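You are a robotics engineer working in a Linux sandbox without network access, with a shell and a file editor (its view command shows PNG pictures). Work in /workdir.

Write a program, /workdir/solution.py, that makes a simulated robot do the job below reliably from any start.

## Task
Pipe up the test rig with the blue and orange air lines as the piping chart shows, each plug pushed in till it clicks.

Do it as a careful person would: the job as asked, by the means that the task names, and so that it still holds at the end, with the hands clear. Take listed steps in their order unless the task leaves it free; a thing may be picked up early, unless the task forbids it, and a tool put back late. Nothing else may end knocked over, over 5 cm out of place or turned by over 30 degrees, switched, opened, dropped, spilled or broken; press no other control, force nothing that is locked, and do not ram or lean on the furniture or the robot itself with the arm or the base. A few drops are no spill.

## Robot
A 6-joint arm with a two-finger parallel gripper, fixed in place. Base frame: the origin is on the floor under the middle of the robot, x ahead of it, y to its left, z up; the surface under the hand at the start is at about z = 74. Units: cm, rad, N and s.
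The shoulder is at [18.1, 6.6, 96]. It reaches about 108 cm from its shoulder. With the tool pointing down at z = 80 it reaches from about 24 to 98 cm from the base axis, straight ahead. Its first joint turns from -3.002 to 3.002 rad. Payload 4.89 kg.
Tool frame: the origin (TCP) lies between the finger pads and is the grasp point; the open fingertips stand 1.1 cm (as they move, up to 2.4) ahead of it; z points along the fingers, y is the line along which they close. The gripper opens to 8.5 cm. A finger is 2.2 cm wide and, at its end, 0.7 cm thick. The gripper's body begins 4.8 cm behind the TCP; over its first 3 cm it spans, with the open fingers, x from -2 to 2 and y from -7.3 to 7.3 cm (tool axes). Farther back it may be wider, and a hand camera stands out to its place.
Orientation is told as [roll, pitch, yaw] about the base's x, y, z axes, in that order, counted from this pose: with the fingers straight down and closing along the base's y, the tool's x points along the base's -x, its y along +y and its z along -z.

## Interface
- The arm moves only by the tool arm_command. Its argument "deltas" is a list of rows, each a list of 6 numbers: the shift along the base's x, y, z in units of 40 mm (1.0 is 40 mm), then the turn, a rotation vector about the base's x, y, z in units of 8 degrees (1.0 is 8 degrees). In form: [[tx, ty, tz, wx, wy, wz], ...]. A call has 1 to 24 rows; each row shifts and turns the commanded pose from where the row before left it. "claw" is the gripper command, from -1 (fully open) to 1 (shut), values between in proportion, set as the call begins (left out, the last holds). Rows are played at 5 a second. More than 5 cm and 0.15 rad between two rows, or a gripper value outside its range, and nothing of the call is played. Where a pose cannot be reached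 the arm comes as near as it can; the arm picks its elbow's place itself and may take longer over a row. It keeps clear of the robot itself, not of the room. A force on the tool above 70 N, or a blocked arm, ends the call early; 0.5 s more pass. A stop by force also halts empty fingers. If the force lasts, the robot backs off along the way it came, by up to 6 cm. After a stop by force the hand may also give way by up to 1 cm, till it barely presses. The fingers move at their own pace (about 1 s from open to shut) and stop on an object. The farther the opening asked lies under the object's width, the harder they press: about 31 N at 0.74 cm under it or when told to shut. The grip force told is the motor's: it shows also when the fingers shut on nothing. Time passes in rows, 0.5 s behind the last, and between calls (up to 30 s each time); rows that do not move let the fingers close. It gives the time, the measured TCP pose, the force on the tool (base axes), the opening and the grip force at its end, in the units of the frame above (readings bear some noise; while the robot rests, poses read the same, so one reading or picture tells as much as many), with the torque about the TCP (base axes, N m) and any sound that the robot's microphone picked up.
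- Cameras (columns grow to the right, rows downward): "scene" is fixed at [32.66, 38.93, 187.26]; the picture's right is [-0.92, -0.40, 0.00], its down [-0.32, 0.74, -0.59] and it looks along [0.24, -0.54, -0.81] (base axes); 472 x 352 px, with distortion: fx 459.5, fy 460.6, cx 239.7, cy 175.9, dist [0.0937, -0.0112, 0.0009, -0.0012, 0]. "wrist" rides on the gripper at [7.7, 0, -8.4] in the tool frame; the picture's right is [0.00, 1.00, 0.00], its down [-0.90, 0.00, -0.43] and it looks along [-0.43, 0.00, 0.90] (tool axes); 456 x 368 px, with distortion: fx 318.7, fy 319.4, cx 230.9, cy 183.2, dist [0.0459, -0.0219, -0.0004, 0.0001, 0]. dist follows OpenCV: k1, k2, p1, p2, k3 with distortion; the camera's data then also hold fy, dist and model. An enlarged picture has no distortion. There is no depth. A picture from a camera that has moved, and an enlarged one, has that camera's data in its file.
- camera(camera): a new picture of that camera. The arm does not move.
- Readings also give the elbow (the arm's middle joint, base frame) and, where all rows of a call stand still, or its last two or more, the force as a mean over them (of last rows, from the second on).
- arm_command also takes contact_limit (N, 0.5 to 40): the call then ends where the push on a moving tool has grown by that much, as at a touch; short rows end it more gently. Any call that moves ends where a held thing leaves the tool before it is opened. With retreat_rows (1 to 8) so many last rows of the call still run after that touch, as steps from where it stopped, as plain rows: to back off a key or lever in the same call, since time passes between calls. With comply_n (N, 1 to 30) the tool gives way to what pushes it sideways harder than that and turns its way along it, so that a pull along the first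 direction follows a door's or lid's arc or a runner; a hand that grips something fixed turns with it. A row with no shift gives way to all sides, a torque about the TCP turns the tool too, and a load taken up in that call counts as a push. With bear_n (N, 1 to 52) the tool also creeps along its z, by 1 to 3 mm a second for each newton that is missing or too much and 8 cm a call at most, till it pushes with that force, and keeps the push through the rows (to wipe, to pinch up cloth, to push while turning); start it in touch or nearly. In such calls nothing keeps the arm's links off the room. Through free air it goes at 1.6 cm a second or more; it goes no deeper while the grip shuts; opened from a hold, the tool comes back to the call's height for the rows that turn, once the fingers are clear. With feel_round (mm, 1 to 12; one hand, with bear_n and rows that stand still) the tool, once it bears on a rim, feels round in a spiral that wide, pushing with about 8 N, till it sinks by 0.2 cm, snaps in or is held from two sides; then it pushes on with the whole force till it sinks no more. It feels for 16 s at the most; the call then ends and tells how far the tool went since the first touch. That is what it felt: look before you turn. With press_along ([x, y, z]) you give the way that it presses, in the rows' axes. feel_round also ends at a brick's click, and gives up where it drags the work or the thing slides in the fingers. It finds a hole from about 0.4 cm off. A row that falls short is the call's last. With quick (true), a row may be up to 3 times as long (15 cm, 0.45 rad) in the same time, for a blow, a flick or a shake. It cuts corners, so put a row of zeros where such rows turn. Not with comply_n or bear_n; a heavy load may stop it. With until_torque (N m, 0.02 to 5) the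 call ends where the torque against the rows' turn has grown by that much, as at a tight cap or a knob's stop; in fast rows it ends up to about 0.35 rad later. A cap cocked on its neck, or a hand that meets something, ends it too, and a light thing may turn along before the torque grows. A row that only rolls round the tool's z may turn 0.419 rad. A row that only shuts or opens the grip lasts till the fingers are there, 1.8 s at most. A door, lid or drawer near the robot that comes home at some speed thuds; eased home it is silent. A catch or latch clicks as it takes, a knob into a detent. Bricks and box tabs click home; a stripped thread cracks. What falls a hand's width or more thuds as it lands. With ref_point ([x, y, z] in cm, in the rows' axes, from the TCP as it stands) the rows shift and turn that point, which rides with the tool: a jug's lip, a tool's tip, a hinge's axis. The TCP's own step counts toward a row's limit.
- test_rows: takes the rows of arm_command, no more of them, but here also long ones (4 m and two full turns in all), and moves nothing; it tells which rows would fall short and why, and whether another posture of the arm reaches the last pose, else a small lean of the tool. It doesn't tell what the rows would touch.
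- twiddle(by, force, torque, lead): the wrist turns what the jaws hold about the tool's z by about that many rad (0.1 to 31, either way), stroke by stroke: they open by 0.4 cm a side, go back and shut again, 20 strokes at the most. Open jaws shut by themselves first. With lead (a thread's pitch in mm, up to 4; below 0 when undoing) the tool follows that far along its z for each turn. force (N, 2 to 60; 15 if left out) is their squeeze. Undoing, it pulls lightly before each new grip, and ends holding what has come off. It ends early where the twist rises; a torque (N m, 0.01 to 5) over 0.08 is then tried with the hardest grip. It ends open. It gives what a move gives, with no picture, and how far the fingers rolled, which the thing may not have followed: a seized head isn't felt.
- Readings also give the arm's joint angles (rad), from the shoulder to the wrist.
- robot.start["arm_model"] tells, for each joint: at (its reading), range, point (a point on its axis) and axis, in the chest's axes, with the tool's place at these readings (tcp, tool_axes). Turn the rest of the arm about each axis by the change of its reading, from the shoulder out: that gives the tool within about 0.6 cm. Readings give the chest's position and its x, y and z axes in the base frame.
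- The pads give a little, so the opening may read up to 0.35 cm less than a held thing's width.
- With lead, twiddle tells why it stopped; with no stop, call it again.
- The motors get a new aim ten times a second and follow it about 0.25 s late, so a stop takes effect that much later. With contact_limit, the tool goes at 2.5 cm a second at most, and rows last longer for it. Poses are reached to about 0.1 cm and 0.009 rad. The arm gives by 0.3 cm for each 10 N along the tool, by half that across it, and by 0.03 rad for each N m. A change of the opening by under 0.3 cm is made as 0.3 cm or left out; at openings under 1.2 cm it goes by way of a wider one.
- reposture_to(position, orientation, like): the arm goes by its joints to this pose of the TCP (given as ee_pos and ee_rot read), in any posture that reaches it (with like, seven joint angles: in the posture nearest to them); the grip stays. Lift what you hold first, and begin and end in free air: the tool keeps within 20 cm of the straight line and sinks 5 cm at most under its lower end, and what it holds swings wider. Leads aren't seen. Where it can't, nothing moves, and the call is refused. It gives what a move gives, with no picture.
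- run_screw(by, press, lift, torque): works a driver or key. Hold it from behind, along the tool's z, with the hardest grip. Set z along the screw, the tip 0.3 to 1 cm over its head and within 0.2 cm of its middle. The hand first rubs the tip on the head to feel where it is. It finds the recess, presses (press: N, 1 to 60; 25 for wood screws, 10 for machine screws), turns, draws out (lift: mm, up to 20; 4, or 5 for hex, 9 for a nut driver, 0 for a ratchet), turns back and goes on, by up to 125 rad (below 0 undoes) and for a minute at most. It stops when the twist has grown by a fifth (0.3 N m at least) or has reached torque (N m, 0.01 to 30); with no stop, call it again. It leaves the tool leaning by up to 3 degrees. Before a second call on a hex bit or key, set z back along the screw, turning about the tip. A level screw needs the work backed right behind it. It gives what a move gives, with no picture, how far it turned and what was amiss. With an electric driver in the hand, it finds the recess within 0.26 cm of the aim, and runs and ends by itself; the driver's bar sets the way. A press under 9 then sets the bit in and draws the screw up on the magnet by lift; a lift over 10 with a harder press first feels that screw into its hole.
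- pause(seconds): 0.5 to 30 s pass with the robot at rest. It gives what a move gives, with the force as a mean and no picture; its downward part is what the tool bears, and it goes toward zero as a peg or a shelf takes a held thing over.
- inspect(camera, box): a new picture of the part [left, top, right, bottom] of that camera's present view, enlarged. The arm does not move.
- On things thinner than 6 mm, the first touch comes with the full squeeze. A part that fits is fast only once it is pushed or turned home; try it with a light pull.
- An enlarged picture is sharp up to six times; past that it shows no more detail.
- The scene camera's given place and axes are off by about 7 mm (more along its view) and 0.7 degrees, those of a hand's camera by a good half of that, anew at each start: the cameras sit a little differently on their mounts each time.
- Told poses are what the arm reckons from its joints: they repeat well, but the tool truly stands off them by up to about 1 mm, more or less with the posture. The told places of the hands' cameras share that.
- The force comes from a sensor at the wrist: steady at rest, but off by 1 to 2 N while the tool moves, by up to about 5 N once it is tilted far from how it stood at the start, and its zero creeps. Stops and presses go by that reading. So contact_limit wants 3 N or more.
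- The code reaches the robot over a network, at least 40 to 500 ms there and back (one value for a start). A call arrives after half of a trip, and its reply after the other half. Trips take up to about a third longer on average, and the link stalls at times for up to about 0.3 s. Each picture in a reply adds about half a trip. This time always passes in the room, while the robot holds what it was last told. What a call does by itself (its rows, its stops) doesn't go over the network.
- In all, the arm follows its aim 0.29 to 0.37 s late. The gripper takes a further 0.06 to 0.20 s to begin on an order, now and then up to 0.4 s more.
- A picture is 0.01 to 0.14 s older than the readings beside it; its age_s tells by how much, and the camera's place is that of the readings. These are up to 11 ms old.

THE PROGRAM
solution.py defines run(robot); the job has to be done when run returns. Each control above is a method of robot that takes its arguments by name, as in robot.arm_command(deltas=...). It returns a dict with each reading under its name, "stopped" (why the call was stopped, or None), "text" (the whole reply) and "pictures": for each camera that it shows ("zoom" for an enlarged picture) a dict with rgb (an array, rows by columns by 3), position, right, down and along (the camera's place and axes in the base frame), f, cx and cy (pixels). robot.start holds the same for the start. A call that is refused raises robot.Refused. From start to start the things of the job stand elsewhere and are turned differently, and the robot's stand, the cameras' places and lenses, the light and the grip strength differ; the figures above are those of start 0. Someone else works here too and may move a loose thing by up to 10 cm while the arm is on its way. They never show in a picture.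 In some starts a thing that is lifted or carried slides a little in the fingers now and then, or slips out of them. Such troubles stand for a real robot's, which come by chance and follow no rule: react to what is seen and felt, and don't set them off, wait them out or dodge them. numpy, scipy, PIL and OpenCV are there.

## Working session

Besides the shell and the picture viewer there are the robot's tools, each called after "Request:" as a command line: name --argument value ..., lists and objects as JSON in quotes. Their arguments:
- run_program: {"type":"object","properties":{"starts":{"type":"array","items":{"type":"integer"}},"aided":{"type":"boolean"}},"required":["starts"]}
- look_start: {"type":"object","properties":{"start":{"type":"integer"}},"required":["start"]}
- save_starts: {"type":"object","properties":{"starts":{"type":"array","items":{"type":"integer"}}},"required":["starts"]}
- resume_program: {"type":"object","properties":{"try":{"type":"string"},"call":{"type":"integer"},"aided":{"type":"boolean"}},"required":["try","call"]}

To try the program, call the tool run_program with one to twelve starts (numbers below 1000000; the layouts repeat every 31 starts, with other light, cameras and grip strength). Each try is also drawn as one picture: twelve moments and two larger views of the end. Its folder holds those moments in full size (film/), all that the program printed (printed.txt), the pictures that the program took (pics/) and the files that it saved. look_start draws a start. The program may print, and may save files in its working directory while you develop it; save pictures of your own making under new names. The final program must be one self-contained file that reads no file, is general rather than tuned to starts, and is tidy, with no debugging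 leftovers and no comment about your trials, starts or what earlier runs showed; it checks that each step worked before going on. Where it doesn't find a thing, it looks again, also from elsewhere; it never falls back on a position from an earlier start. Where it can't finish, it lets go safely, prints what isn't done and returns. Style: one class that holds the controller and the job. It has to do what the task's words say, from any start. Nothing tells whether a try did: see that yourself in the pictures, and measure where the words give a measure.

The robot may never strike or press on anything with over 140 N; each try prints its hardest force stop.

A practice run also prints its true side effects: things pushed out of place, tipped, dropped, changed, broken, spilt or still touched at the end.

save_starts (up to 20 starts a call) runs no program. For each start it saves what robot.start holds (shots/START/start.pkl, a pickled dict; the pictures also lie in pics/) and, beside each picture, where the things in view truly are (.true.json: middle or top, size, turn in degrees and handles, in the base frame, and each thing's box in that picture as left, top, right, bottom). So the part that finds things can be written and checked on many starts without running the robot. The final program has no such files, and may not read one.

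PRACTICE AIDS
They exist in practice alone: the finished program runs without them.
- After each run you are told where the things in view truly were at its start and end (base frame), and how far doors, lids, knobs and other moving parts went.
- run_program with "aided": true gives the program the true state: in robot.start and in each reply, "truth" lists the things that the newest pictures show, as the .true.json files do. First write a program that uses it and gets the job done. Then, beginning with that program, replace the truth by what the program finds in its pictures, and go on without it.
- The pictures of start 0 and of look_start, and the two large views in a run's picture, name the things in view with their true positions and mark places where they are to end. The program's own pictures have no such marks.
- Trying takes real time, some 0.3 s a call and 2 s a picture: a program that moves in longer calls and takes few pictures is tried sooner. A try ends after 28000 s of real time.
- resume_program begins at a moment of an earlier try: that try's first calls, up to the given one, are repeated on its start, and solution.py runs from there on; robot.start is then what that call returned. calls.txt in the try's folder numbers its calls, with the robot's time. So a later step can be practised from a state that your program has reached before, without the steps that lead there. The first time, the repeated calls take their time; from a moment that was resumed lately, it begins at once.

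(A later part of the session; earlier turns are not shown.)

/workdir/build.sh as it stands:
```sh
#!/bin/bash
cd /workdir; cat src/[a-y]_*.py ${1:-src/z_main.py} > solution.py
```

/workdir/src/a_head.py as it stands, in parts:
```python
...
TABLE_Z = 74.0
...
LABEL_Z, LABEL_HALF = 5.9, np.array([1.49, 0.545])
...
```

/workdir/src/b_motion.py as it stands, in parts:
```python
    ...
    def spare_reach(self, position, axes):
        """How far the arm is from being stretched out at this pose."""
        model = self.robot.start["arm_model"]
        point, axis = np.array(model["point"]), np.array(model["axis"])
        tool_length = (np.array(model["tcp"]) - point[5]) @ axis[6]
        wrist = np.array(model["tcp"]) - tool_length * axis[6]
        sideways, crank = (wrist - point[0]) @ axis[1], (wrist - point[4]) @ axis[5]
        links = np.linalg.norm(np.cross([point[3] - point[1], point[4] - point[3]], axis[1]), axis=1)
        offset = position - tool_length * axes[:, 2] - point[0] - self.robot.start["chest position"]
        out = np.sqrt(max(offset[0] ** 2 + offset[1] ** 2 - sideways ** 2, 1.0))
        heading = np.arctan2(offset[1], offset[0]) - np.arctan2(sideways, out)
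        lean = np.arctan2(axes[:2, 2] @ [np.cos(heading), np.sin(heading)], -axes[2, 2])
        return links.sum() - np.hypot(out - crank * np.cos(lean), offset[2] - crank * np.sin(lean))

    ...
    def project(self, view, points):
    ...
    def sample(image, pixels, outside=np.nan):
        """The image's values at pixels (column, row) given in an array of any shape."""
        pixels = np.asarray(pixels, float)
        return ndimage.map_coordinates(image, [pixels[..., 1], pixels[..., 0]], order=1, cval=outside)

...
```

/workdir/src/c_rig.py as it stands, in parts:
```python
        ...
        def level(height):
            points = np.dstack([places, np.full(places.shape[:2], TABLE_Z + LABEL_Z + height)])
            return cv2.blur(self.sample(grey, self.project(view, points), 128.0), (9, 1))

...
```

```bash
cd /workdir; cat src/c_rig.py; cat t2.py; cat cam.py; cat mont.py; cat lib0.py; cat geo.py
```

```text
    # ------------------------------------------------------------------ the rig

    def from_rig(self, x, y, z):
        local = np.stack(np.broadcast_arrays(x, y, z), -1)
        return local @ self.turn(self.rig[2]).T + [self.rig[0], self.rig[1], TABLE_Z]

    def to_rig(self, points):
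        return (points - np.array([self.rig[0], self.rig[1], TABLE_Z])) @ self.turn(self.rig[2])

    def middle_of_lines(self, view, otherwise):
        pixels = np.argwhere((self.tint(view.rgb) > 0.75) & (view.rgb[..., 0] > 110))[:, ::-1]
        if len(pixels) < 30:
            return otherwise
        return np.median(self.on_level(view, pixels, TABLE_Z), axis=0)

    def search_labels(self, view):
        """The pose (x, y, yaw) at which the row of dark port labels fits best, and its score."""
        cell = 0.25
        places = view.position[:2] + self.grid(np.arange(10, 90, cell), np.arange(-70, 70, cell))
        grey = view.rgb.mean(2)

        def level(height):
            points = np.dstack([places, np.full(places.shape[:2], TABLE_Z + LABEL_Z + height)])
            return cv2.blur(self.sample(grey, self.project(view, points), 128.0), (9, 1))

        dark = (level(-0.4) + level(0.0) + level(0.4)) / 3
        light = np.minimum(level(-0.8), level(0.8))
        contrast = np.clip((light - dark) / (light + dark + 20), -0.1, 0.25)
        best = (-np.inf, None)
        for yaw in np.radians(np.arange(-20, 20.1, 0.5)):
            steps = np.round(np.outer(PORT_Y, [-np.sin(yaw), np.cos(yaw)]) / cell).astype(int)
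            score = sum(np.roll(contrast, -step, (0, 1)) for step in steps) / len(steps)
            index = np.unravel_index(score.argmax(), score.shape)
            if score[index] > best[0]:
                best = (score[index], np.r_[places[index], yaw])
        return best

    def measure_labels(self, view, slack):
        """The ports whose labels show within slack of their expected place, with their pixels."""
        cell = 0.03
        offsets = self.grid(np.arange(-57, 58) * cell, np.arange(-25, 26) * cell)
        outward = (np.abs(offsets) - LABEL_HALF).max(2)
        pattern = (np.sin(outward / 0.17 * np.pi) * (np.abs(outward) < 0.17)).astype(np.float32)
        pattern[pattern < 0] *= pattern[pattern > 0].sum() / -pattern[pattern < 0].sum()
        pad = int(slack / cell)
        window = self.grid(np.arange(-57 - pad, 58 + pad) * cell, np.arange(-25 - pad, 26 + pad) * cell)
        grey, found = view.rgb.mean(2), []
        for port, y in enumerate(PORT_Y):
            points = self.from_rig(0.0, y + window[..., 0], LABEL_Z + window[..., 1])
            patch = self.sample(grey, self.project(view, points))
            if np.isnan(patch).any():
                continue
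            score = cv2.matchTemplate(patch, pattern, cv2.TM_CCORR)
            i, j = np.unravel_index(score.argmax(), score.shape)
            if min(i, j) == 0 or max(i, j) == 2 * pad:
                continue
            seen = (patch[i:i + pattern.shape[0], j:j + pattern.shape[1]])[pattern != 0]
            if np.corrcoef(seen, pattern[pattern != 0])[0, 1] < 0.6:
                continue
            peak = np.array([i + self.vertex(score[i - 1:i + 2, j]), j + self.vertex(score[i, j - 1:j + 2])])
            dy, dz = (peak - pad) * cell
            found.append((port, self.project(view, self.from_rig(0.0, y + dy, LABEL_Z + dz))))
        return found

    @staticmethod
    def vertex(three):
        """How far the top of the parabola through three values lies from the middle one."""
        bend = np.minimum(three[0] - 2 * three[1] + three[2], -1e-9)
        return np.clip(0.5 * (three[0] - three[2]) / bend, -0.5, 0.5)

    def fit_rig(self, views, slack):
        """Fits the rig's pose and the camera's seat to the labels; gives each label's miss."""
        sightings = [(view, *map(np.array, zip(*found)))
                     for view in views if (found := self.measure_labels(view, slack))]
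        if not sightings:
            return np.zeros(0)

        def misses(values):
            self.rig, self.mount = values[:3], values[3:]
            rows = []
            for view, ports, pixels in sightings:
                points = self.from_rig(0.0, PORT_Y[ports], LABEL_Z)
                distance = np.linalg.norm(points - view.position, axis=1, keepdims=True)
                rows.append((self.project(view, points) - pixels) / view.focal * distance)
            return np.vstack(rows)

        def residuals(values):
            return np.r_[misses(values).ravel() / 0.04, values[3:6] / 0.4, values[6:] / 0.007]

        fit = least_squares(residuals, np.r_[self.rig, self.mount], loss="soft_l1", x_scale="jac")
        return np.linalg.norm(misses(fit.x), axis=1)

    def find_rig(self):
        """Finds the rig behind the lines, then measures it and the camera's seat from close by."""
        middle = self.middle_of_lines(self.as_view(self.robot.start["pictures"]["wrist"]), self.position)
        self.view_from(np.r_[middle[0] - 12, middle[1], TABLE_Z + 56])
        middle = self.middle_of_lines(self.look(), middle)
        for dx, dy in ((0, 0), (0, -15), (0, 15), (10, 0), (-8, 0), (10, -25), (10, 25)):
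            self.view_from(np.r_[max(middle[0] - 28 + dx, 28), middle[1] + dy, TABLE_Z + 34], pitch=-0.7)
            score, self.rig = self.search_labels(self.look())
            if score > 0.1 and self.measure_rig():
                return True
        return False

    def measure_rig(self):
        self.mount = np.zeros(6)
        views = []
        for x, y, z, yaw, pitch in ((-32, 0, 27, 0.0, -0.6), (-19, 20, 21, 0.0, -0.35),
                                    (-16, 20, 20, -0.6, -0.25), (-13, 0, 21, 0.0, -0.1),
                                    (-17, -17, 20, 0.55, -0.4), (-19, -16, 21, -0.3, -0.4)):
            self.view_from(self.from_rig(x, y, z), self.rig[2] + yaw, pitch)
            views.append(self.look())
            if len(self.fit_rig(views, 0.9)) < 6:
                return False
        misses = self.fit_rig(views, 0.25)
        return len(misses) >= 24 and np.median(misses) < 0.08

    # ------------------------------------------------------------------ the chart

    def read_wiring(self, view):
        """The chart's lines as (colour, port, port), or None where the picture leaves doubt.

        The chart draws the ports as a row of dots in the rig's order. A line runs down from
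        its dot, across and up to the other dot; the hand camera sees that upside down.
        """
        grey, tint = view.rgb.max(2), self.tint(view.rgb)
        paper = cv2.dilate(cv2.blur(grey, (5, 5)), np.ones((25, 25)))
        ink = cv2.GaussianBlur(grey / (paper + 1), (0, 0), 2.0)
        spots = np.argwhere((ink == cv2.erode(ink, np.ones((7, 7)))) & (ink < 0.6))[:, ::-1]
        angles = np.radians(np.arange(-30, 30.1, 1.0))
        reach = np.arange(6.0, 200.0)
        rays = np.stack([np.sin(angles), -np.cos(angles)], -1)[:, None] * reach[:, None]
        dots = []
        for spot in spots:
            along = self.sample(tint, spot + rays, 0.0)
            for colour in (BLUE, ORANGE):
                drawn = ndimage.binary_closing(np.pad(along * colour > 0.3, ((0, 0), (4, 4))), np.ones((1, 8)))
                run = np.cumprod(drawn[:, 4:-4], axis=1)
                best = (run * along * colour).sum(1).argmax()
                if run[best].sum() >= 8:
                    dots.append((spot, colour, spot + rays[best, max(run[best].sum() - 3, 0)]))
        if len(dots) < len(PORT_Y):
            return None
        places = np.array([spot for spot, _, _ in dots], float)
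        rows = [np.abs((places - a) @ [b[1] - a[1], a[0] - b[0]]) < 3.5 * np.linalg.norm(b - a)
                for a, b in combinations(places, 2)]
        dots = sorted((dot for dot, kept in zip(dots, max(rows, key=np.sum)) if kept), key=lambda dot: -dot[0][0])
        if len(dots) != len(PORT_Y):
            return None
        wiring = []
        for colour in (BLUE, ORANGE):
            drawn = cv2.dilate(tint * colour, np.ones((3, 3))) > 0.3
            for a, b in combinations([port for port, dot in enumerate(dots) if dot[1] == colour], 2):
                across = np.linspace(dots[a][2], dots[b][2], 100)
                if self.sample(drawn.astype(np.float32), across, 0.0).mean() > 0.85:
                    wiring.append((colour, a, b))
        ports = sorted(port for _, a, b in wiring for port in (a, b))
        return wiring if ports == list(range(len(PORT_Y))) else None

    def read_chart(self):
        """Reads the chart behind the rig until two pictures agree."""
        readings = []
        for x, y, z in ((-22, 0, 34), (-16, -6, 32), (-16, 6, 32), (-10, 0, 34), (-24, -12, 38), (-24, 12, 38)):
            self.view_from(self.from_rig(x, y, z), self.rig[2], -0.75)
            view = self.look()
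            lit = view.rgb.max(2) > 0.5 * np.percentile(view.rgb, 95)
            points = self.on_level(view, np.argwhere((np.abs(self.tint(view.rgb)) > 0.4) & lit)[:, ::-1], TABLE_Z)
            local = self.to_rig(points)
            points = points[(local[:, 0] > 12) & (np.abs(local[:, 1] - y) < 0.55 * (local[:, 0] - x))]
            if len(points) < 50:
                continue
            corners = np.percentile(self.project(view, points), [1, 99], axis=0) + [[-12], [12]]
            wiring = self.read_wiring(self.look_at(self.on_level(view, corners, TABLE_Z)))
            if wiring and wiring in readings:
                self.wiring = wiring
                return True
            readings.append(wiring)
        return False

import pickle,time,numpy as np,sys
from types import SimpleNamespace
from solution import *
np.set_printoptions(precision=3,suppress=True,linewidth=160)
for i in range(12):
    S=pickle.load(open(f'runs/011_start{i}/survey.pkl','rb'))
    st=pickle.load(open(f'shots/{i}/start.pkl','rb'))
    j=PipingJob(SimpleNamespace(start=st))
    V=[j.as_view(list(r['pictures'].values())[0]) for a,r in S]
    t=time.time();sc,j.rig=j.search_labels(V[4]);t=time.time()-t
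    r0=j.rig.copy()
    m=j.fit_rig(V[4:6],0.9)
    print(i,round(sc,3),round(j.search_labels(V[1])[0],3),r0,j.rig,len(m),np.round(np.median(m),3),round(t,1),j.read_wiring(V[5]), round(j.spare_reach(j.from_rig(-1.9,PORT_Y[-1],6),TOOL_DOWN),1))
import numpy as np, cv2
from scipy.spatial.transform import Rotation as Rot
class Cam:
    def __init__(s,p):
        s.rgb=p['rgb']; s.c=np.array(p['position'],float)
        M=np.array([p['right'],p['down'],p['along']],float); u,_,vt=np.linalg.svd(M); s.M=u@vt
        s.f=np.array([p['f'],p.get('fy',p['f'])]); s.pp=np.array([p['cx'],p['cy']]); s.d=np.array(p.get('dist',np.zeros(5)),float)
    def fix(s,x):
        import copy; o=copy.copy(s); o.c=s.c+s.M.T@x[:3]; o.M=Rot.from_rotvec(x[3:6]).as_matrix()@s.M; return o
    def proj(s,P):
        q=(np.asarray(P,float)-s.c)@s.M.T; z=np.maximum(q[...,2],1e-3); x=np.clip(q[...,0]/z,-1.3,1.3);y=np.clip(q[...,1]/z,-1.3,1.3)
        r2=x*x+y*y;k1,k2,p1,p2,k3=s.d;g=1+r2*(k1+r2*(k2+r2*k3))
        return np.stack([x*g+2*p1*x*y+p2*(r2+2*x*x),y*g+p1*(r2+2*y*y)+2*p2*x*y],-1)*s.f+s.pp
    def ray(s,uv):
        uv=np.asarray(uv,float);K=np.array([[s.f[0],0,s.pp[0]],[0,s.f[1],s.pp[1]],[0,0,1]])
        n=cv2.undistortPoints(uv.reshape(-1,1,2),K,s.d).reshape(uv.shape)
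        return np.concatenate([n,np.ones(n.shape[:-1]+(1,))],-1)@s.M
    def hit(s,uv,axis,val):
        d=s.ray(uv); return s.c+d*((val-s.c[axis])/d[...,axis])[...,None]
    def warp(s,P,img=None):
        m=s.proj(P).astype(np.float32); return cv2.remap(s.rgb if img is None else img,m[...,0],m[...,1],cv2.INTER_LINEAR)
def tri(cams,uvs):
    A=np.zeros((3,3));b=np.zeros(3)
    for c,uv in zip(cams,uvs):
        d=c.ray(uv);d/=np.linalg.norm(d);Q=np.eye(3)-np.outer(d,d);A+=Q;b+=Q@c.c
    return np.linalg.solve(A,b)
def pic(r): return list(r['pictures'].values())[0]
import sys,cv2,numpy as np
def mont(fs,out,cols=3,scale=1.0,label=True):
    ims=[]
    for f in fs:
        im=cv2.imread(f) if isinstance(f,str) else f
        if scale!=1: im=cv2.resize(im,None,fx=scale,fy=scale,interpolation=cv2.INTER_CUBIC if scale>1 else cv2.INTER_AREA)
        if label and isinstance(f,str): cv2.putText(im,f.split('/')[-1][:-4],(3,14),0,0.45,(0,0,255),1)
        ims.append(im)
    H=max(i.shape[0] for i in ims);W=max(i.shape[1] for i in ims)
    rows=-(-len(ims)//cols);m=np.zeros((H*rows,W*cols,3),np.uint8)
    for k,i in enumerate(ims): m[k//cols*H:k//cols*H+i.shape[0],k%cols*W:k%cols*W+i.shape[1]]=i
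    cv2.imwrite(out,m)
if __name__=='__main__':
    mont(sys.argv[4:],sys.argv[1],int(sys.argv[2]),float(sys.argv[3]))
import numpy as np, cv2, pickle
from scipy.spatial.transform import Rotation as Rot
R0=np.diag([-1.,1,-1])
def rot(rpy): return Rot.from_euler('xyz',rpy).as_matrix()@R0
class Arm:
    def __init__(s,robot):
        s.r=robot; s.last=robot.start; s.n=0
    @property
    def pos(s): return np.array(s.last['ee_pos'],float)
    @property
    def R(s): return rot(s.last['ee_rot'])
    def cmd(s,**k):
        s.last=s.r.arm_command(**k); return s.last
    def go(s,p,rpy,step=3.0,claw=None,hold=1,**k):
        d=np.array(p,float)-s.pos; w=Rot.from_matrix(rot(rpy)@s.R.T).as_rotvec()
        n=int(max(1,np.ceil(np.linalg.norm(d)/step),np.ceil(np.linalg.norm(w)/0.12)))
        rows=[list(map(float,np.r_[d/n/4,w/n/np.radians(8)]))]*n+[[0.]*6]*hold
        if claw is not None: k['claw']=claw
        while rows:
            s.cmd(deltas=rows[:24],**k); rows=rows[24:]
        print('go',np.round(p,2),np.round(rpy,3),'->',s.last['ee_pos'],s.last['ee_rot'],s.last['force'],s.last['gripper_width'],s.last['stopped'],s.last['time'])
        return s.last
    def save(s,name,r):
        pickle.dump(r,open(name+'.pkl','wb'))
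from cam import *
import pickle
from scipy.optimize import least_squares
from scipy import ndimage as ndi
S=pickle.load(open('runs/005_start0/survey.pkl','rb'))
C=[Cam(pic(r)) for a,r in S][:28]
py=np.array([28.2,24,15.7,11.5,6.8,2.6,-2.1,-6.3,-14.3,-18.5,-24.1,-28.3])-32.51
C=[c.fix(np.array([-0.1255,-0.18,-0.3816,-0.0001,-0.002,0.0002])) for c in C]
X=74.74;ZL=79.67;ZP=77.95
res=0.02
def patch(c,x,y,z,w,h):
    u=np.arange(-w,w+1e-9,res);v=np.arange(-h,h+1e-9,res);U,V=np.meshgrid(u,v)
    P=np.stack([U*0+x,y+U,z+V],-1);uv=c.proj(P);H,W=c.rgb.shape[:2]
    if uv.min()<1 or uv[...,0].max()>W-2 or uv[...,1].max()>H-2: return None
    return c.warp(P,c.rgb.astype(np.float32).mean(2)),u,v
def edge(p,x,sign):
    g=sign*ndi.gaussian_filter1d(p,2,order=1);i=np.argmax(g[1:-1])+1
    return x[i]+res*0.5*(g[i-1]-g[i+1])/(g[i-1]-2*g[i]+g[i+1]),g[i]
obs=[]
for k,c in enumerate(C):
    for j,y in enumerate(py):
        r=patch(c,X,y,ZL,1.8,0.8)
        if r is None: continue
        p,u,v=r
        lo,hi=np.percentile(p,[10,90]);m=ndi.binary_fill_holes(ndi.binary_closing(p<(lo+hi)/2,iterations=2))
        L,n=ndi.label(m)
        if n==0: continue
        b=L==1+np.argmax(ndi.sum(m,L,range(1,n+1)));ii,jj=np.nonzero(b)
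        w=np.ptp(jj)*res;h=np.ptp(ii)*res
        if not(2.8<w<3.1 and .85<h<1.2 and b.sum()*res*res>0.88*w*h): continue
        cu,cv=u[jj].mean(),v[ii].mean()
        pr=p[np.abs(v-cv)<0.35].mean(0);pc=p[:,np.abs(u-cu)<1.2].mean(1)
        def e(pr,x,x0,s): m=np.abs(x-x0)<0.1; g=s*ndi.gaussian_filter1d(pr,1.5,order=1)[m]; g=np.clip(g-0.5*g.max(),0,None); return (g*x[m]).sum()/g.sum()
        u0,u1=e(pr,u,cu-w/2,-1),e(pr,u,cu+w/2,1);v0,v1=e(pc,v,cv-h/2,-1),e(pc,v,cv+h/2,1)
        um,vm=(u0+u1)/2,(v0+v1)/2
        for a,b_,uu,vv in((-1,0,u0,vm),(1,0,u1,vm),(0,-1,um,v0),(0,1,um,v1)):
            obs.append((k,j,0,a,b_,c.proj([X,y+uu,ZL+vv])))
        r=patch(c,X-0.3,y+um,ZL+vm-1.72,0.7,0.7)
        if r is None or k%2==0: continue
        p,u,v=r;U,V=np.meshgrid(np.arange(-22,23)*res,np.arange(-22,23)*res);rr=np.hypot(U,V)
        T=(np.clip((rr-0.31)/0.04,-1,1)).astype(np.float32)
        sc=cv2.matchTemplate(p,T,cv2.TM_CCOEFF_NORMED);i,jx=np.unravel_index(sc.argmax(),sc.shape)
        if sc.max()>0.6: obs.append((k,j,1,0,0,c.proj([X-0.3,y+um+u[jx+22],ZL+vm-1.72+v[i+22]])))
obs=[o for o in obs if np.isfinite(o[5]).all()];print(len(obs))
def model(x):
    out=[]
    cs=[c.fix(x[:6]) for c in C]
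    X0,yaw,zl,zp,dx,hw,hh,dy=x[6:14];Y=x[14:]
    for k,j,t,a,b,uv in obs:
        P=[X0+yaw*(Y[j]+30)-dx*t,Y[j]+a*hw+dy*t,zp if t else zl+b*hh]
        out.append((cs[k].proj(P)-uv)/cs[k].f*np.linalg.norm(P-cs[k].c)*100)
    return np.r_[np.ravel(out),x[:3]*1,x[3:6]*50]
x0=np.r_[np.zeros(6),X,0,ZL,ZP,0.3,1.4,0.5,0,py]
r=least_squares(model,x0,loss='soft_l1',f_scale=2)
np.set_printoptions(precision=4,suppress=True)
print(r.x[:6],r.x[6:14],r.x[14:]-r.x[14:].mean(),np.diff(r.x[14:]),r.x[14:].mean());print('rms (0.1mm)',np.sqrt(np.mean(r.fun**2)))
f=r.fun[:-6].reshape(-1,2);K=np.array([o[0] for o in obs])
for k in range(len(C)): 
    if (K==k).any(): print(k,(K==k).sum(),f[K==k].mean(0),f[K==k].std(0))
```

```bash
cd /workdir; python3 -c "
import pickle,numpy as np
np.set_printoptions(precision=3,suppress=True,linewidth=160)
st=pickle.load(open('shots/0/start.pkl','rb'))
for k,v in st.items():
    if k!='pictures': print(k,v if k!='text' else '')
"; ls runs runs/011_start0 runs/011_start0/pics; cat runs/011_start0/calls.txt; python3 mont.py v/a.png 3 1 runs/011_start{4,8,10}/pics/*wrist*.png | head
```

```text
stopped None
text 
time 0.0
ee_pos [38.86, -32.04, 107.34]
ee_rot [0.0, 0.002, 0.002]
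force [0.0, 0.0, 0.0]
torque [0.0, 0.0, 0.0]
gripper_width 8.52
grip_force 0.0
joint angles [-1.068, -0.112, 0.0, 1.854, 1.742, 1.573, -1.07]
elbow [4.3, 4.49, 138.2]
chest position [-0.01, 0.01, 96.0]
chest axes [[1.0, 0.0, 0.0], [0.0, 1.0, 0.0], [0.0, 0.0, 1.0]]
arm_model {'at': [-1.06832, -0.11135, 0.0, 1.85406, 1.74236, 1.57202, -1.06936], 'range': [[-2.96706, 2.96706], [-1.65806, 1.95477], [0.0, 0.0], [0.03491, 2.86234], [-1.15192, 4.76475], [-2.96706, 2.96706], [-3.05433, 3.05433]], 'point': [[6.0, 0.0, 0.0], [18.09, 6.65, 0.0], [18.09, 6.65, 0.0], [4.34, 4.48, 42.24], [22.94, -29.37, 35.53], [34.07, -23.25, 35.53], [38.88, -32.02, 25.53]], 'axis': [[0.0, 0.0, 1.0], [0.8764, 0.4817, 0.0], [0.0, 0.0, 0.0], [0.8764, 0.4817, 0.0], [-0.8764, -0.4817, 0.0], [-0.4817, 0.8764, 0.0002], [-0.0012, -0.0004, -1.0]], 'slides': [False, False, False, False, False, False, False], 'tcp': [38.86, -32.03, 11.33], 'tool_axes': [[-1.0, -0.0011, 0.0012], [-0.0011, 1.0, -0.0004], [-0.0012, -0.0004, -1.0]]}
runs:
002_start1
004_start0
005_start0
006_start0
007_start0
008_start0
009_start0
010_start0
011_start0
011_start1
011_start10
011_start11
011_start2
011_start3
011_start4
011_start5
011_start6
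011_start7
011_start8
011_start9

runs/011_start0:
calls.txt
film
film.png
pics
printed.txt
solution.py
survey.pkl

runs/011_start0/pics:
000_scene.json
000_scene.png
000_wrist.json
000_wrist.png
002_wrist.json
002_wrist.png
004_wrist.json
004_wrist.png
005_zoom.json
005_zoom.png
006_zoom.json
006_zoom.png
009_wrist.json
009_wrist.png
010_zoom.json
010_zoom.png
1 2.4 s arm_command
2 2.8 s camera
3 4.4 s arm_command
4 4.6 s camera
5 4.9 s inspect
6 5.2 s inspect
7 7.8 s arm_command
8 8.0 s camera
9 8.3 s inspect
```

```bash
cd /workdir; sed -i 's/(wrist - point\[4\]) @ axis\[5\]/(point[4] - wrist) @ axis[5]/' src/b_motion.py; ./build.sh; python3 mont.py v/a.png 3 1 runs/011_start{4,8,10}/pics/009_wrist.png runs/011_start{4,8,10}/pics/010_zoom.png; python3 t2.py
```

```text
0 0.193 0.127 [ 74.96 -32.66   0.  ] [ 75.371 -32.497  -0.   ] 18 0.016 0.2 None 1.5
1 0.195 0.107 [ 75.02 -32.65   0.  ] [ 75.281 -32.504  -0.001] 18 0.02 0.2 [(-1, 0, 4), (-1, 2, 8), (-1, 6, 11), (1, 1, 5), (1, 3, 9), (1, 7, 10)] 1.6
2 0.205 0.125 [ 79.4  -28.25   0.  ] [ 79.228 -27.952  -0.004] 18 0.025 0.2 None 1.6
3 0.22 0.165 [ 88.95  -23.25    0.009] [ 90.107 -23.034  -0.007] 18 0.021 0.2 None -4.5
4 0.194 0.133 [ 67.04  -33.2    -0.009] [ 67.04  -33.2    -0.009] 0 nan 0.1 None 7.2
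5 0.242 0.147 [ 84.6 -27.3   0. ] [ 84.075 -27.35    0.003] 18 0.021 0.2 [(-1, 0, 4), (-1, 2, 8), (-1, 6, 11), (1, 1, 5), (1, 3, 9), (1, 7, 10)] -2.1
6 0.197 0.145 [ 76.39 -38.12   0.  ] [ 75.815 -38.003  -0.007] 18 0.023 0.1 [(-1, 0, 4), (-1, 2, 8), (-1, 6, 11), (1, 1, 5), (1, 3, 9), (1, 7, 10)] -2.5
7 0.244 0.17 [ 84.9   -28.2     0.009] [ 85.894 -28.051  -0.004] 18 0.027 0.2 [(-1, 0, 4), (-1, 2, 8), (-1, 6, 11), (1, 1, 5), (1, 3, 9), (1, 7, 10)] -3.9
8 0.184 0.083 [ 66.71 -22.28   0.  ] [ 66.71 -22.28   0.  ] 0 nan 0.2 None 14.8
9 0.21 0.155 [ 84.25  -32.86    0.009] [ 84.334 -32.438   0.002] 19 0.024 0.1 [(-1, 0, 4), (-1, 2, 8), (-1, 6, 11), (1, 1, 5), (1, 3, 9), (1, 7, 10)] -5.4
10 0.16 0.045 [ 66.88  -27.57    0.009] [ 66.88  -27.57    0.009] 0 nan 0.1 None 10.9
11 0.212 0.139 [ 89.74 -21.92   0.  ] [ 89.968 -21.859   0.005] 19 0.026 0.1 None -4.0
numpy/_core/fromnumeric.py:3860: RuntimeWarning: Mean of empty slice.
  return _methods._mean(a, axis=axis, dtype=dtype,
numpy/_core/_methods.py:144: RuntimeWarning: invalid value encountered in scalar divide
  ret = ret.dtype.type(ret / rcount)
```

View /workdir/v/a.png

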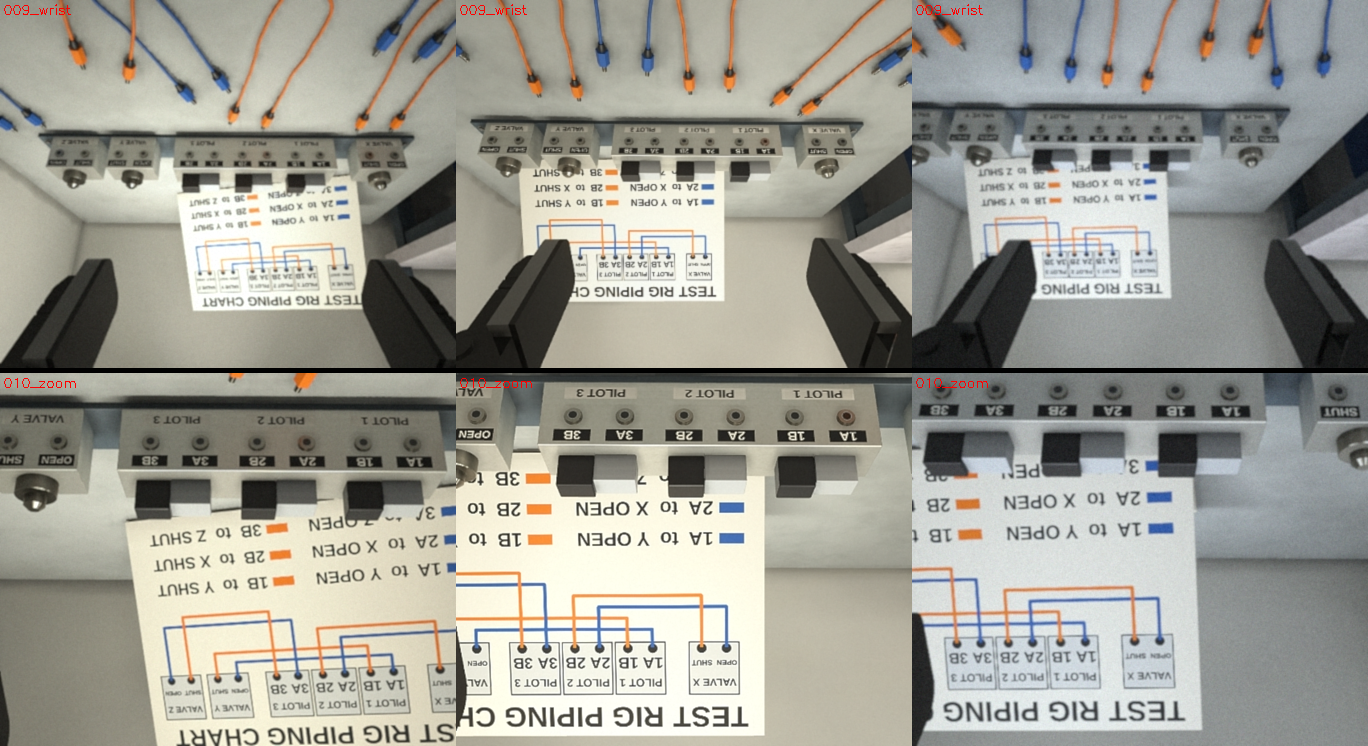

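```bash
cd /workdir; python3 - <<'E'
s=open('src/c_rig.py').read()
old=s[s.index("        def level(height):"):s.index("        best = (-np.inf, None)")]
new='''        def level(height, width):
            points = np.dstack([places, np.full(places.shape[:2], TABLE_Z + LABEL_Z + height)])
            return cv2.blur(self.sample(grey, self.project(view, points), 128.0), (width, 1))

        dark = (level(-0.4, 9) + level(0.0, 9) + level(0.4, 9)) / 3
        gap = level(0.0, 3)
        light = np.min([level(-0.8, 9), level(0.8, 9), np.roll(gap, 8, 1), np.roll(gap, -8, 1)], axis=0)
        contrast = np.clip((light - dark) / (light + dark + 20), -0.1, 0.25)
'''
s=s.replace(old,new)
open('src/c_rig.py','w').write(s)
E
./build.sh; python3 t2.py; python3 mont.py v/a.png 4 0.8 runs/011_start{0,2,3,11}/pics/009_wrist.png runs/011_start{0,2,3,11}/pics/010_zoom.png
```

```text
0 0.185 0.101 [ 74.96 -32.41   0.  ] [ 75.371 -32.497  -0.   ] 18 0.016 0.2 None 1.5
1 0.186 0.08 [ 75.02 -32.4    0.  ] [ 75.281 -32.504  -0.001] 18 0.02 0.2 [(-1, 0, 4), (-1, 2, 8), (-1, 6, 11), (1, 1, 5), (1, 3, 9), (1, 7, 10)] 1.6
2 0.2 0.102 [ 79.4  -28.25   0.  ] [ 79.228 -27.952  -0.004] 18 0.025 0.2 None 1.6
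3 0.193 0.154 [ 88.95  -23.25    0.009] [ 90.107 -23.034  -0.007] 18 0.021 0.2 None -4.5
4 0.081 0.104 [ 75.54 -32.45   0.  ] [ 73.979 -32.582  -0.005] 17 0.025 0.2 None 2.6
5 0.237 0.138 [ 84.6 -27.3   0. ] [ 84.075 -27.35    0.003] 18 0.021 0.2 [(-1, 0, 4), (-1, 2, 8), (-1, 6, 11), (1, 1, 5), (1, 3, 9), (1, 7, 10)] -2.1
6 0.195 0.115 [ 76.39 -38.12   0.  ] [ 75.815 -38.003  -0.007] 18 0.023 0.2 [(-1, 0, 4), (-1, 2, 8), (-1, 6, 11), (1, 1, 5), (1, 3, 9), (1, 7, 10)] -2.5
7 0.216 0.133 [ 84.9   -28.2     0.009] [ 85.894 -28.051  -0.004] 18 0.027 0.2 [(-1, 0, 4), (-1, 2, 8), (-1, 6, 11), (1, 1, 5), (1, 3, 9), (1, 7, 10)] -3.9
8 0.178 0.049 [ 74.71 -18.03   0.  ] [ 74.4   -17.758  -0.005] 18 0.026 0.2 None 11.6
9 0.208 0.105 [ 84.25  -32.61    0.009] [ 84.334 -32.438   0.002] 19 0.025 0.2 [(-1, 0, 4), (-1, 2, 8), (-1, 6, 11), (1, 1, 5), (1, 3, 9), (1, 7, 10)] -5.4
10 0.117 0.026 [ 74.13  -37.07    0.009] [ 74.544 -37.076   0.011] 13 0.02 0.2 None -1.3
11 0.207 0.113 [ 89.74 -21.92   0.  ] [ 89.968 -21.859   0.005] 19 0.026 0.2 None -4.0
```

View /workdir/v/a.png

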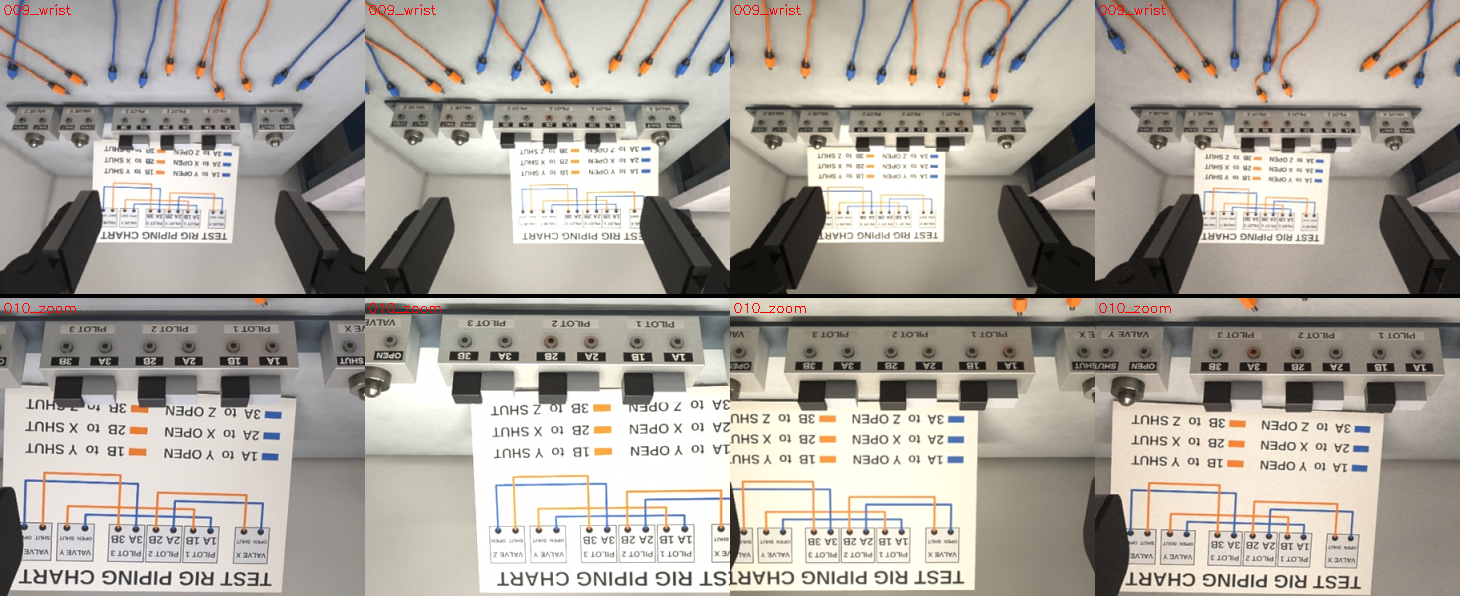

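```bash
cd /workdir; ls runs/006_start0/pics | grep png; cat runs/006_start0/printed.txt | head -40; python3 mont.py v/a.png 3 1 $(ls runs/006_start0/pics/*.png | grep -v 000_)
```

```text
000_scene.png
000_wrist.png
002_wrist.png
005_wrist.png
006_zoom.png
008_zoom.png
010_zoom.png
013_wrist.png
014_zoom.png
017_wrist.png
018_zoom.png
032_zoom.png
go [ 65.8 -34.   82. ] [ 0.     0.    -0.297] -> [65.77, -33.97, 81.92] [0.002, -0.003, -0.298] [-0.6, 0.4, -0.6] 2.92 None 3.8
go [ 65.8 -34.   76.6] [ 0.     0.    -0.297] -> [65.81, -34.0, 76.65] [-0.003, 0.004, -0.298] [-0.5, 0.8, 0.2] 2.92 None 7.5
time: 10.4
ee_pos: [65.81, -34.0, 76.66]
ee_rot: [-0.003, 0.004, -0.298]
force: [-0.4, 0.8, 0.0]
mean force: [-0.38, 0.82, 0.08]
torque: [-0.1, -0.04, 0.0]
gripper_width: 1.6
grip_force: 30.4
joint angles: [-0.71, 0.74, 0.0, 1.574, 2.313, 1.576, -0.414]
elbow: [28.2, -18.2, 127.39]
joints allow a turn about the tool's z of: [3.316, -2.618]
chest position: [-0.01, 0.01, 96.0]
chest axes: [[1.0, 0.0, 0.0], [0.0, 1.0, 0.0], [0.0, 0.0, 1.0]]
go [ 65.8 -34.   81. ] [ 0.     0.    -0.297] -> [65.77, -33.96, 80.94] [0.002, -0.004, -0.299] [-0.8, 0.4, -0.9] 1.6 None 12.4
go [ 68.   -16.91  82.  ] [0 0 0] -> [68.05, -16.94, 82.06] [0.004, 0.005, 0.003] [-0.3, -0.7, -0.9] 1.6 None 15.2
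go [ 71.3  -16.91  79.9 ] [0 0 0] -> [71.23, -16.93, 79.89] [-0.005, 0.002, 0.003] [-0.6, -0.6, -0.9] 1.6 None 17.6
[71.45, -16.93, 79.89] [0.0, 0.3, -0.4] [-0.05, 0.0, 0.0] 1.6 None []
[71.66, -16.95, 79.91] [-0.6, 0.3, -0.3] [-0.04, -0.08, 0.01] 1.6 None []
[71.88, -16.96, 79.9] [-0.7, 0.4, 0.0] [-0.06, -0.11, 0.0] 1.6 None []
[72.04, -16.91, 79.89] [-0.9, 0.0, -0.8] [-0.01, -0.13, 0.0] 1.6 None []
[72.27, -16.94, 79.9] [-2.4, -0.7, -0.1] [-0.01, -0.04, -0.02] 1.6 None []
[72.28, -16.94, 79.91] [-8.4, 0.1, 1.6] [0.02, 0.07, 0.0] 1.6 None []
[72.29, -16.94, 79.92] [-15.0, 0.2, 3.4] [0.03, 0.14, -0.01] 1.6 None []
[72.29, -16.93, 79.91] [-18.5, -0.3, 3.0] [-0.01, 0.17, -0.02] 1.6 None []
[72.3, -16.93, 79.92] [-24.5, -0.2, 5.2] [-0.02, 0.29, -0.02] 1.6 None []
[72.31, -16.95, 79.92] [-31.2, 0.3, 6.0] [-0.02, 0.44, -0.02] 1.6 None []
time: 35.1
ee_pos: [72.31, -16.95, 79.92]
ee_rot: [-0.004, 0.024, 0.0]
force: [-31.2, 0.3, 6.0]
mean force: [-31.15, 0.32, 6.08]
torque: [-0.02, 0.44, -0.02]
gripper_width: 1.6
grip_force: 30.5
joint angles: [-0.442, 0.693, 0.0, 1.553, 2.224, 1.585, -0.442]
elbow: [30.79, -11.0, 128.69]
joints allow a turn about the tool's z of: [3.491, -2.618]
chest position: [-0.08, 0.01, 96.02]
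```

View /workdir/v/a.png

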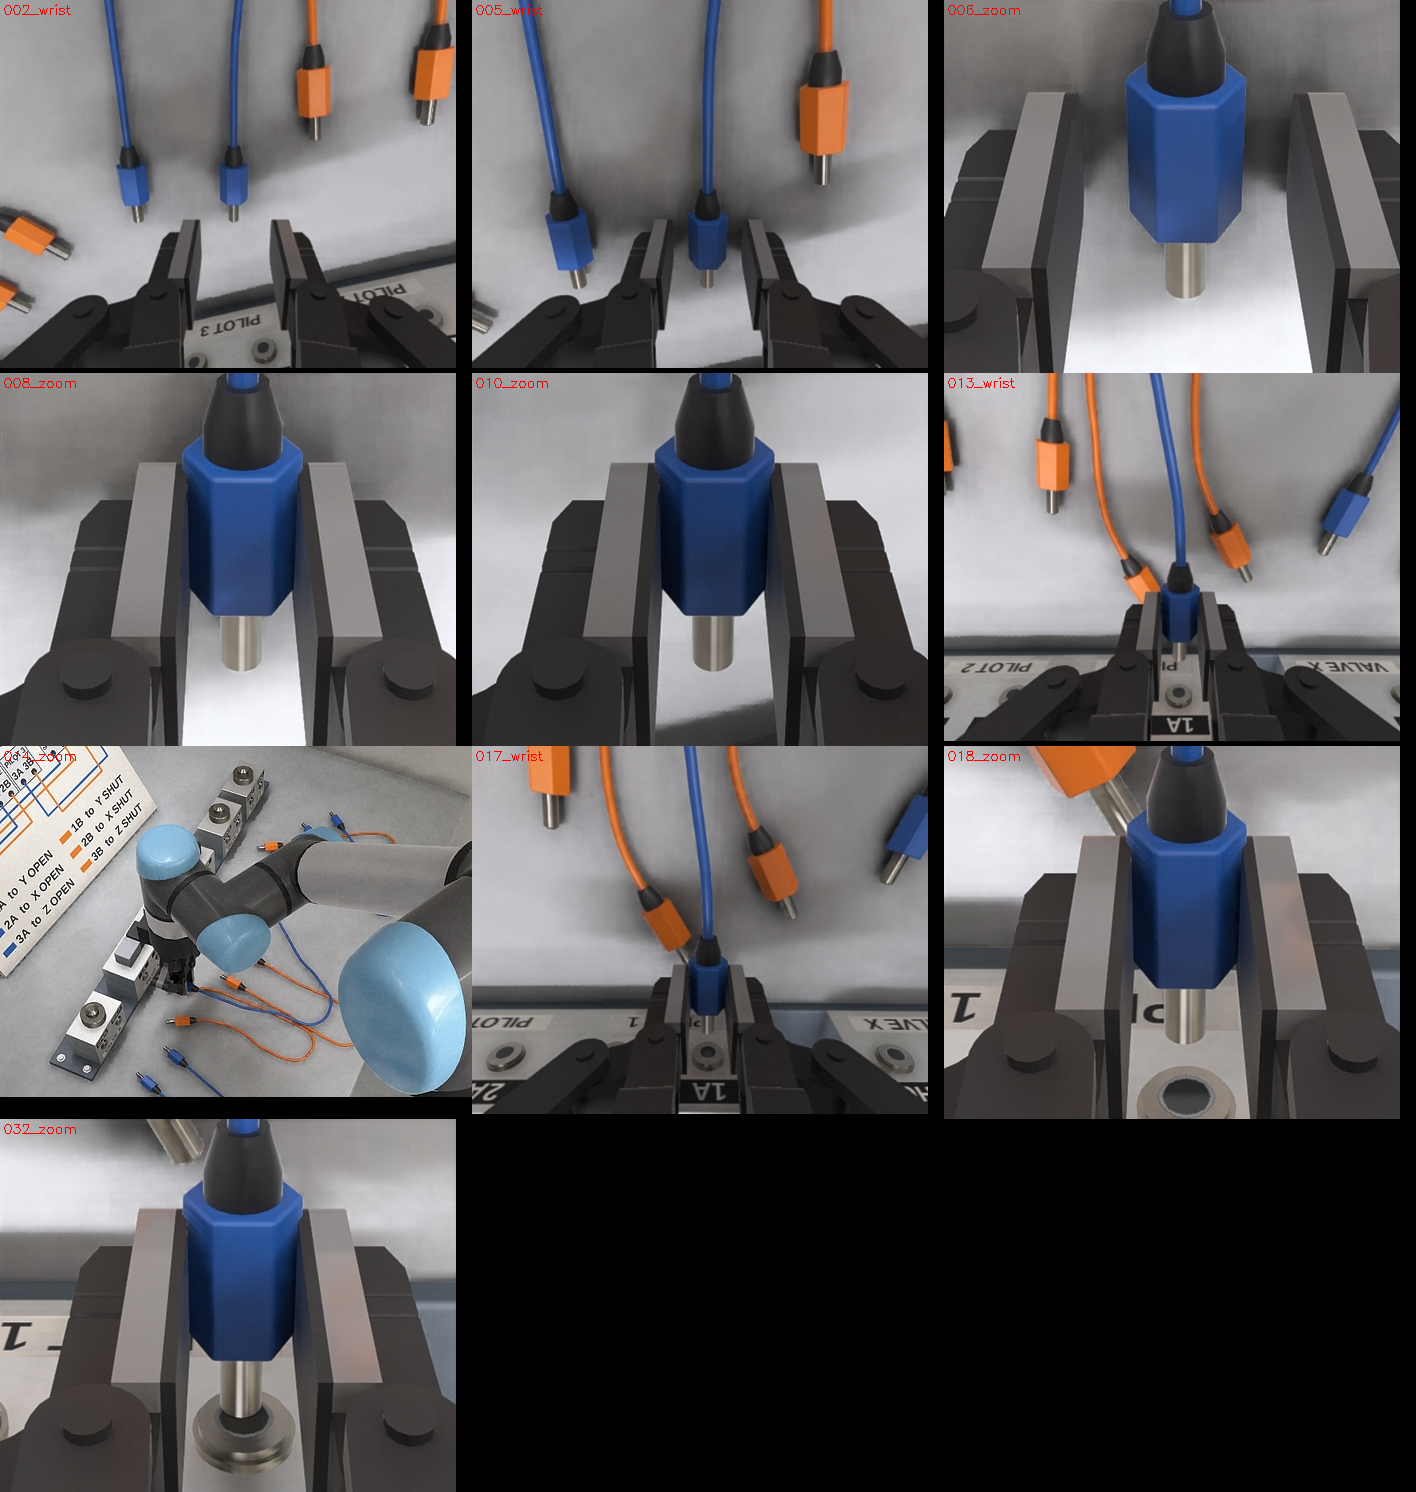

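```bash
cd /workdir; ls shots/0/pics; python3 -c "
import json
for t in json.load(open('shots/9/pics/000_scene.true.json')): print(t)
" | cut -c1-260; tail -30 runs/011_start9/printed.txt | cut -c1-400
```

```text
000_scene.json
000_scene.png
000_scene.true.json
000_wrist.json
000_wrist.png
000_wrist.true.json
time_s
things
go [ 51.65 -37.42 121.6 ] [0. 0. 0.] -> [51.63, -37.42, 121.58] [0.0, 0.0, 0.0] [0.2, 0.5, 0.5] 8.53 None 2.2
go [ 52.42 -30.91 121.6 ] [0. 0. 0.] -> [52.4, -30.98, 121.61] [0.0, 0.0, 0.0] [0.5, -0.6, 0.6] 8.53 None 4.5
go [ 42.02 -30.91 104.54] [ 0.  -0.7  0. ] -> [42.08, -30.84, 104.51] [0.0, -0.7, -0.002] [-1.2, -0.1, 0.3] 8.53 None 8.6
```

```bash
cd /workdir; python3 -c "
import json
for t in json.load(open('shots/9/pics/000_scene.true.json'))['things']: print(t)
" | cut -c1-260; ls src; git -C /workdir status 2>/dev/null | head -2
```

```text
{'name': 'blue air line', 'centre': [68.1, -34.9, 74.3], 'corners': [[78.6, -32.4, 74.7], [59.9, -32.2, 74.2], [59.9, -36.9, 74.2], [78.5, -38.0, 74.7]], 'top_z': 74.7, 'box': [217, 185, 297, 221]}
{'name': 'blue line plug', 'centre': [80.7, -32.4, 74.7], 'size': [1.6, 1.4, 4.6], 'yaw': -92.0, 'tilt': 90, 'foot_top_z': [74.0, 75.4], 'box': [201, 192, 218, 200]}
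{'name': 'blue line plug', 'centre': [80.6, -38.0, 74.7], 'size': [1.6, 1.4, 4.6], 'yaw': -92.0, 'tilt': 90, 'foot_top_z': [74.0, 75.4], 'box': [211, 179, 228, 187]}
{'name': 'orange air line', 'centre': [60.7, -27.6, 74.3], 'corners': [[71.5, -28.5, 74.7], [70.5, -23.0, 74.7], [52.7, -26.6, 74.2], [52.8, -30.9, 74.2]], 'top_z': 74.7, 'box': [232, 215, 322, 248]}
{'name': 'orange line plug', 'centre': [72.6, -22.6, 74.7], 'size': [1.6, 1.4, 4.6], 'yaw': -80.0, 'tilt': 90, 'foot_top_z': [74.0, 75.4], 'box': [212, 227, 233, 235]}
{'name': 'orange line plug', 'centre': [73.6, -28.1, 74.7], 'size': [1.6, 1.4, 4.6], 'yaw': -80.0, 'tilt': 90, 'foot_top_z': [74.0, 75.4], 'box': [219, 210, 238, 218]}
{'name': 'blue air line', 'centre': [66.4, -3.1, 74.3], 'corners': [[77.0, -0.7, 74.7], [58.2, -0.3, 74.2], [58.2, -5.0, 74.2], [76.8, -6.3, 74.7]], 'top_z': 74.7, 'box': [151, 279, 256, 345]}
{'name': 'blue line plug', 'centre': [79.1, -0.8, 74.7], 'size': [1.6, 1.4, 4.6], 'yaw': -92.0, 'tilt': 90, 'foot_top_z': [74.0, 75.4], 'box': [131, 292, 153, 305]}
{'name': 'blue line plug', 'centre': [78.9, -6.4, 74.7], 'size': [1.6, 1.4, 4.6], 'yaw': -92.0, 'tilt': 90, 'foot_top_z': [74.0, 75.4], 'box': [149, 271, 170, 283]}
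{'name': 'orange air line', 'centre': [64.2, -18.8, 74.3], 'corners': [[75.0, -18.5, 74.7], [73.4, -13.1, 74.7], [56.1, -18.7, 74.2], [56.7, -23.0, 74.2]], 'top_z': 74.7, 'box': [201, 240, 295, 270]}
{'name': 'orange line plug', 'centre': [75.4, -12.5, 74.7], 'size': [1.6, 1.4, 4.6], 'yaw': -73.0, 'tilt': 90, 'foot_top_z': [74.0, 75.4], 'box': [178, 255, 201, 264]}
{'name': 'orange line plug', 'centre': [77.0, -17.9, 74.7], 'size': [1.6, 1.4, 4.6], 'yaw': -73.0, 'tilt': 90, 'foot_top_z': [74.0, 75.4], 'box': [185, 236, 206, 244]}
{'name': 'blue air line', 'centre': [56.4, -58.1, 74.3], 'corners': [[67.2, -56.7, 74.7], [48.6, -54.6, 74.2], [48.1, -59.3, 74.2], [66.5, -62.3, 74.7]], 'top_z': 74.7, 'box': [290, 146, 362, 178]}
{'name': 'blue line plug', 'centre': [69.3, -57.0, 74.7], 'size': [1.6, 1.4, 4.6], 'yaw': -98.0, 'tilt': 90, 'foot_top_z': [74.0, 75.4], 'box': [276, 151, 291, 158]}
{'name': 'blue line plug', 'centre': [68.5, -62.6, 74.7], 'size': [1.6, 1.4, 4.6], 'yaw': -98.0, 'tilt': 90, 'foot_top_z': [74.0, 75.4], 'box': [284, 142, 299, 149]}
{'name': 'orange air line', 'centre': [51.0, -40.7, 74.0], 'corners': [[61.6, -38.6, 74.7], [43.5, -37.9, 73.3], [42.6, -42.1, 73.2], [61.2, -44.1, 74.7]], 'top_z': 74.7, 'box': [290, 187, 374, 227]}
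a_head.py
b_motion.py
c_rig.py
z_main.py
```

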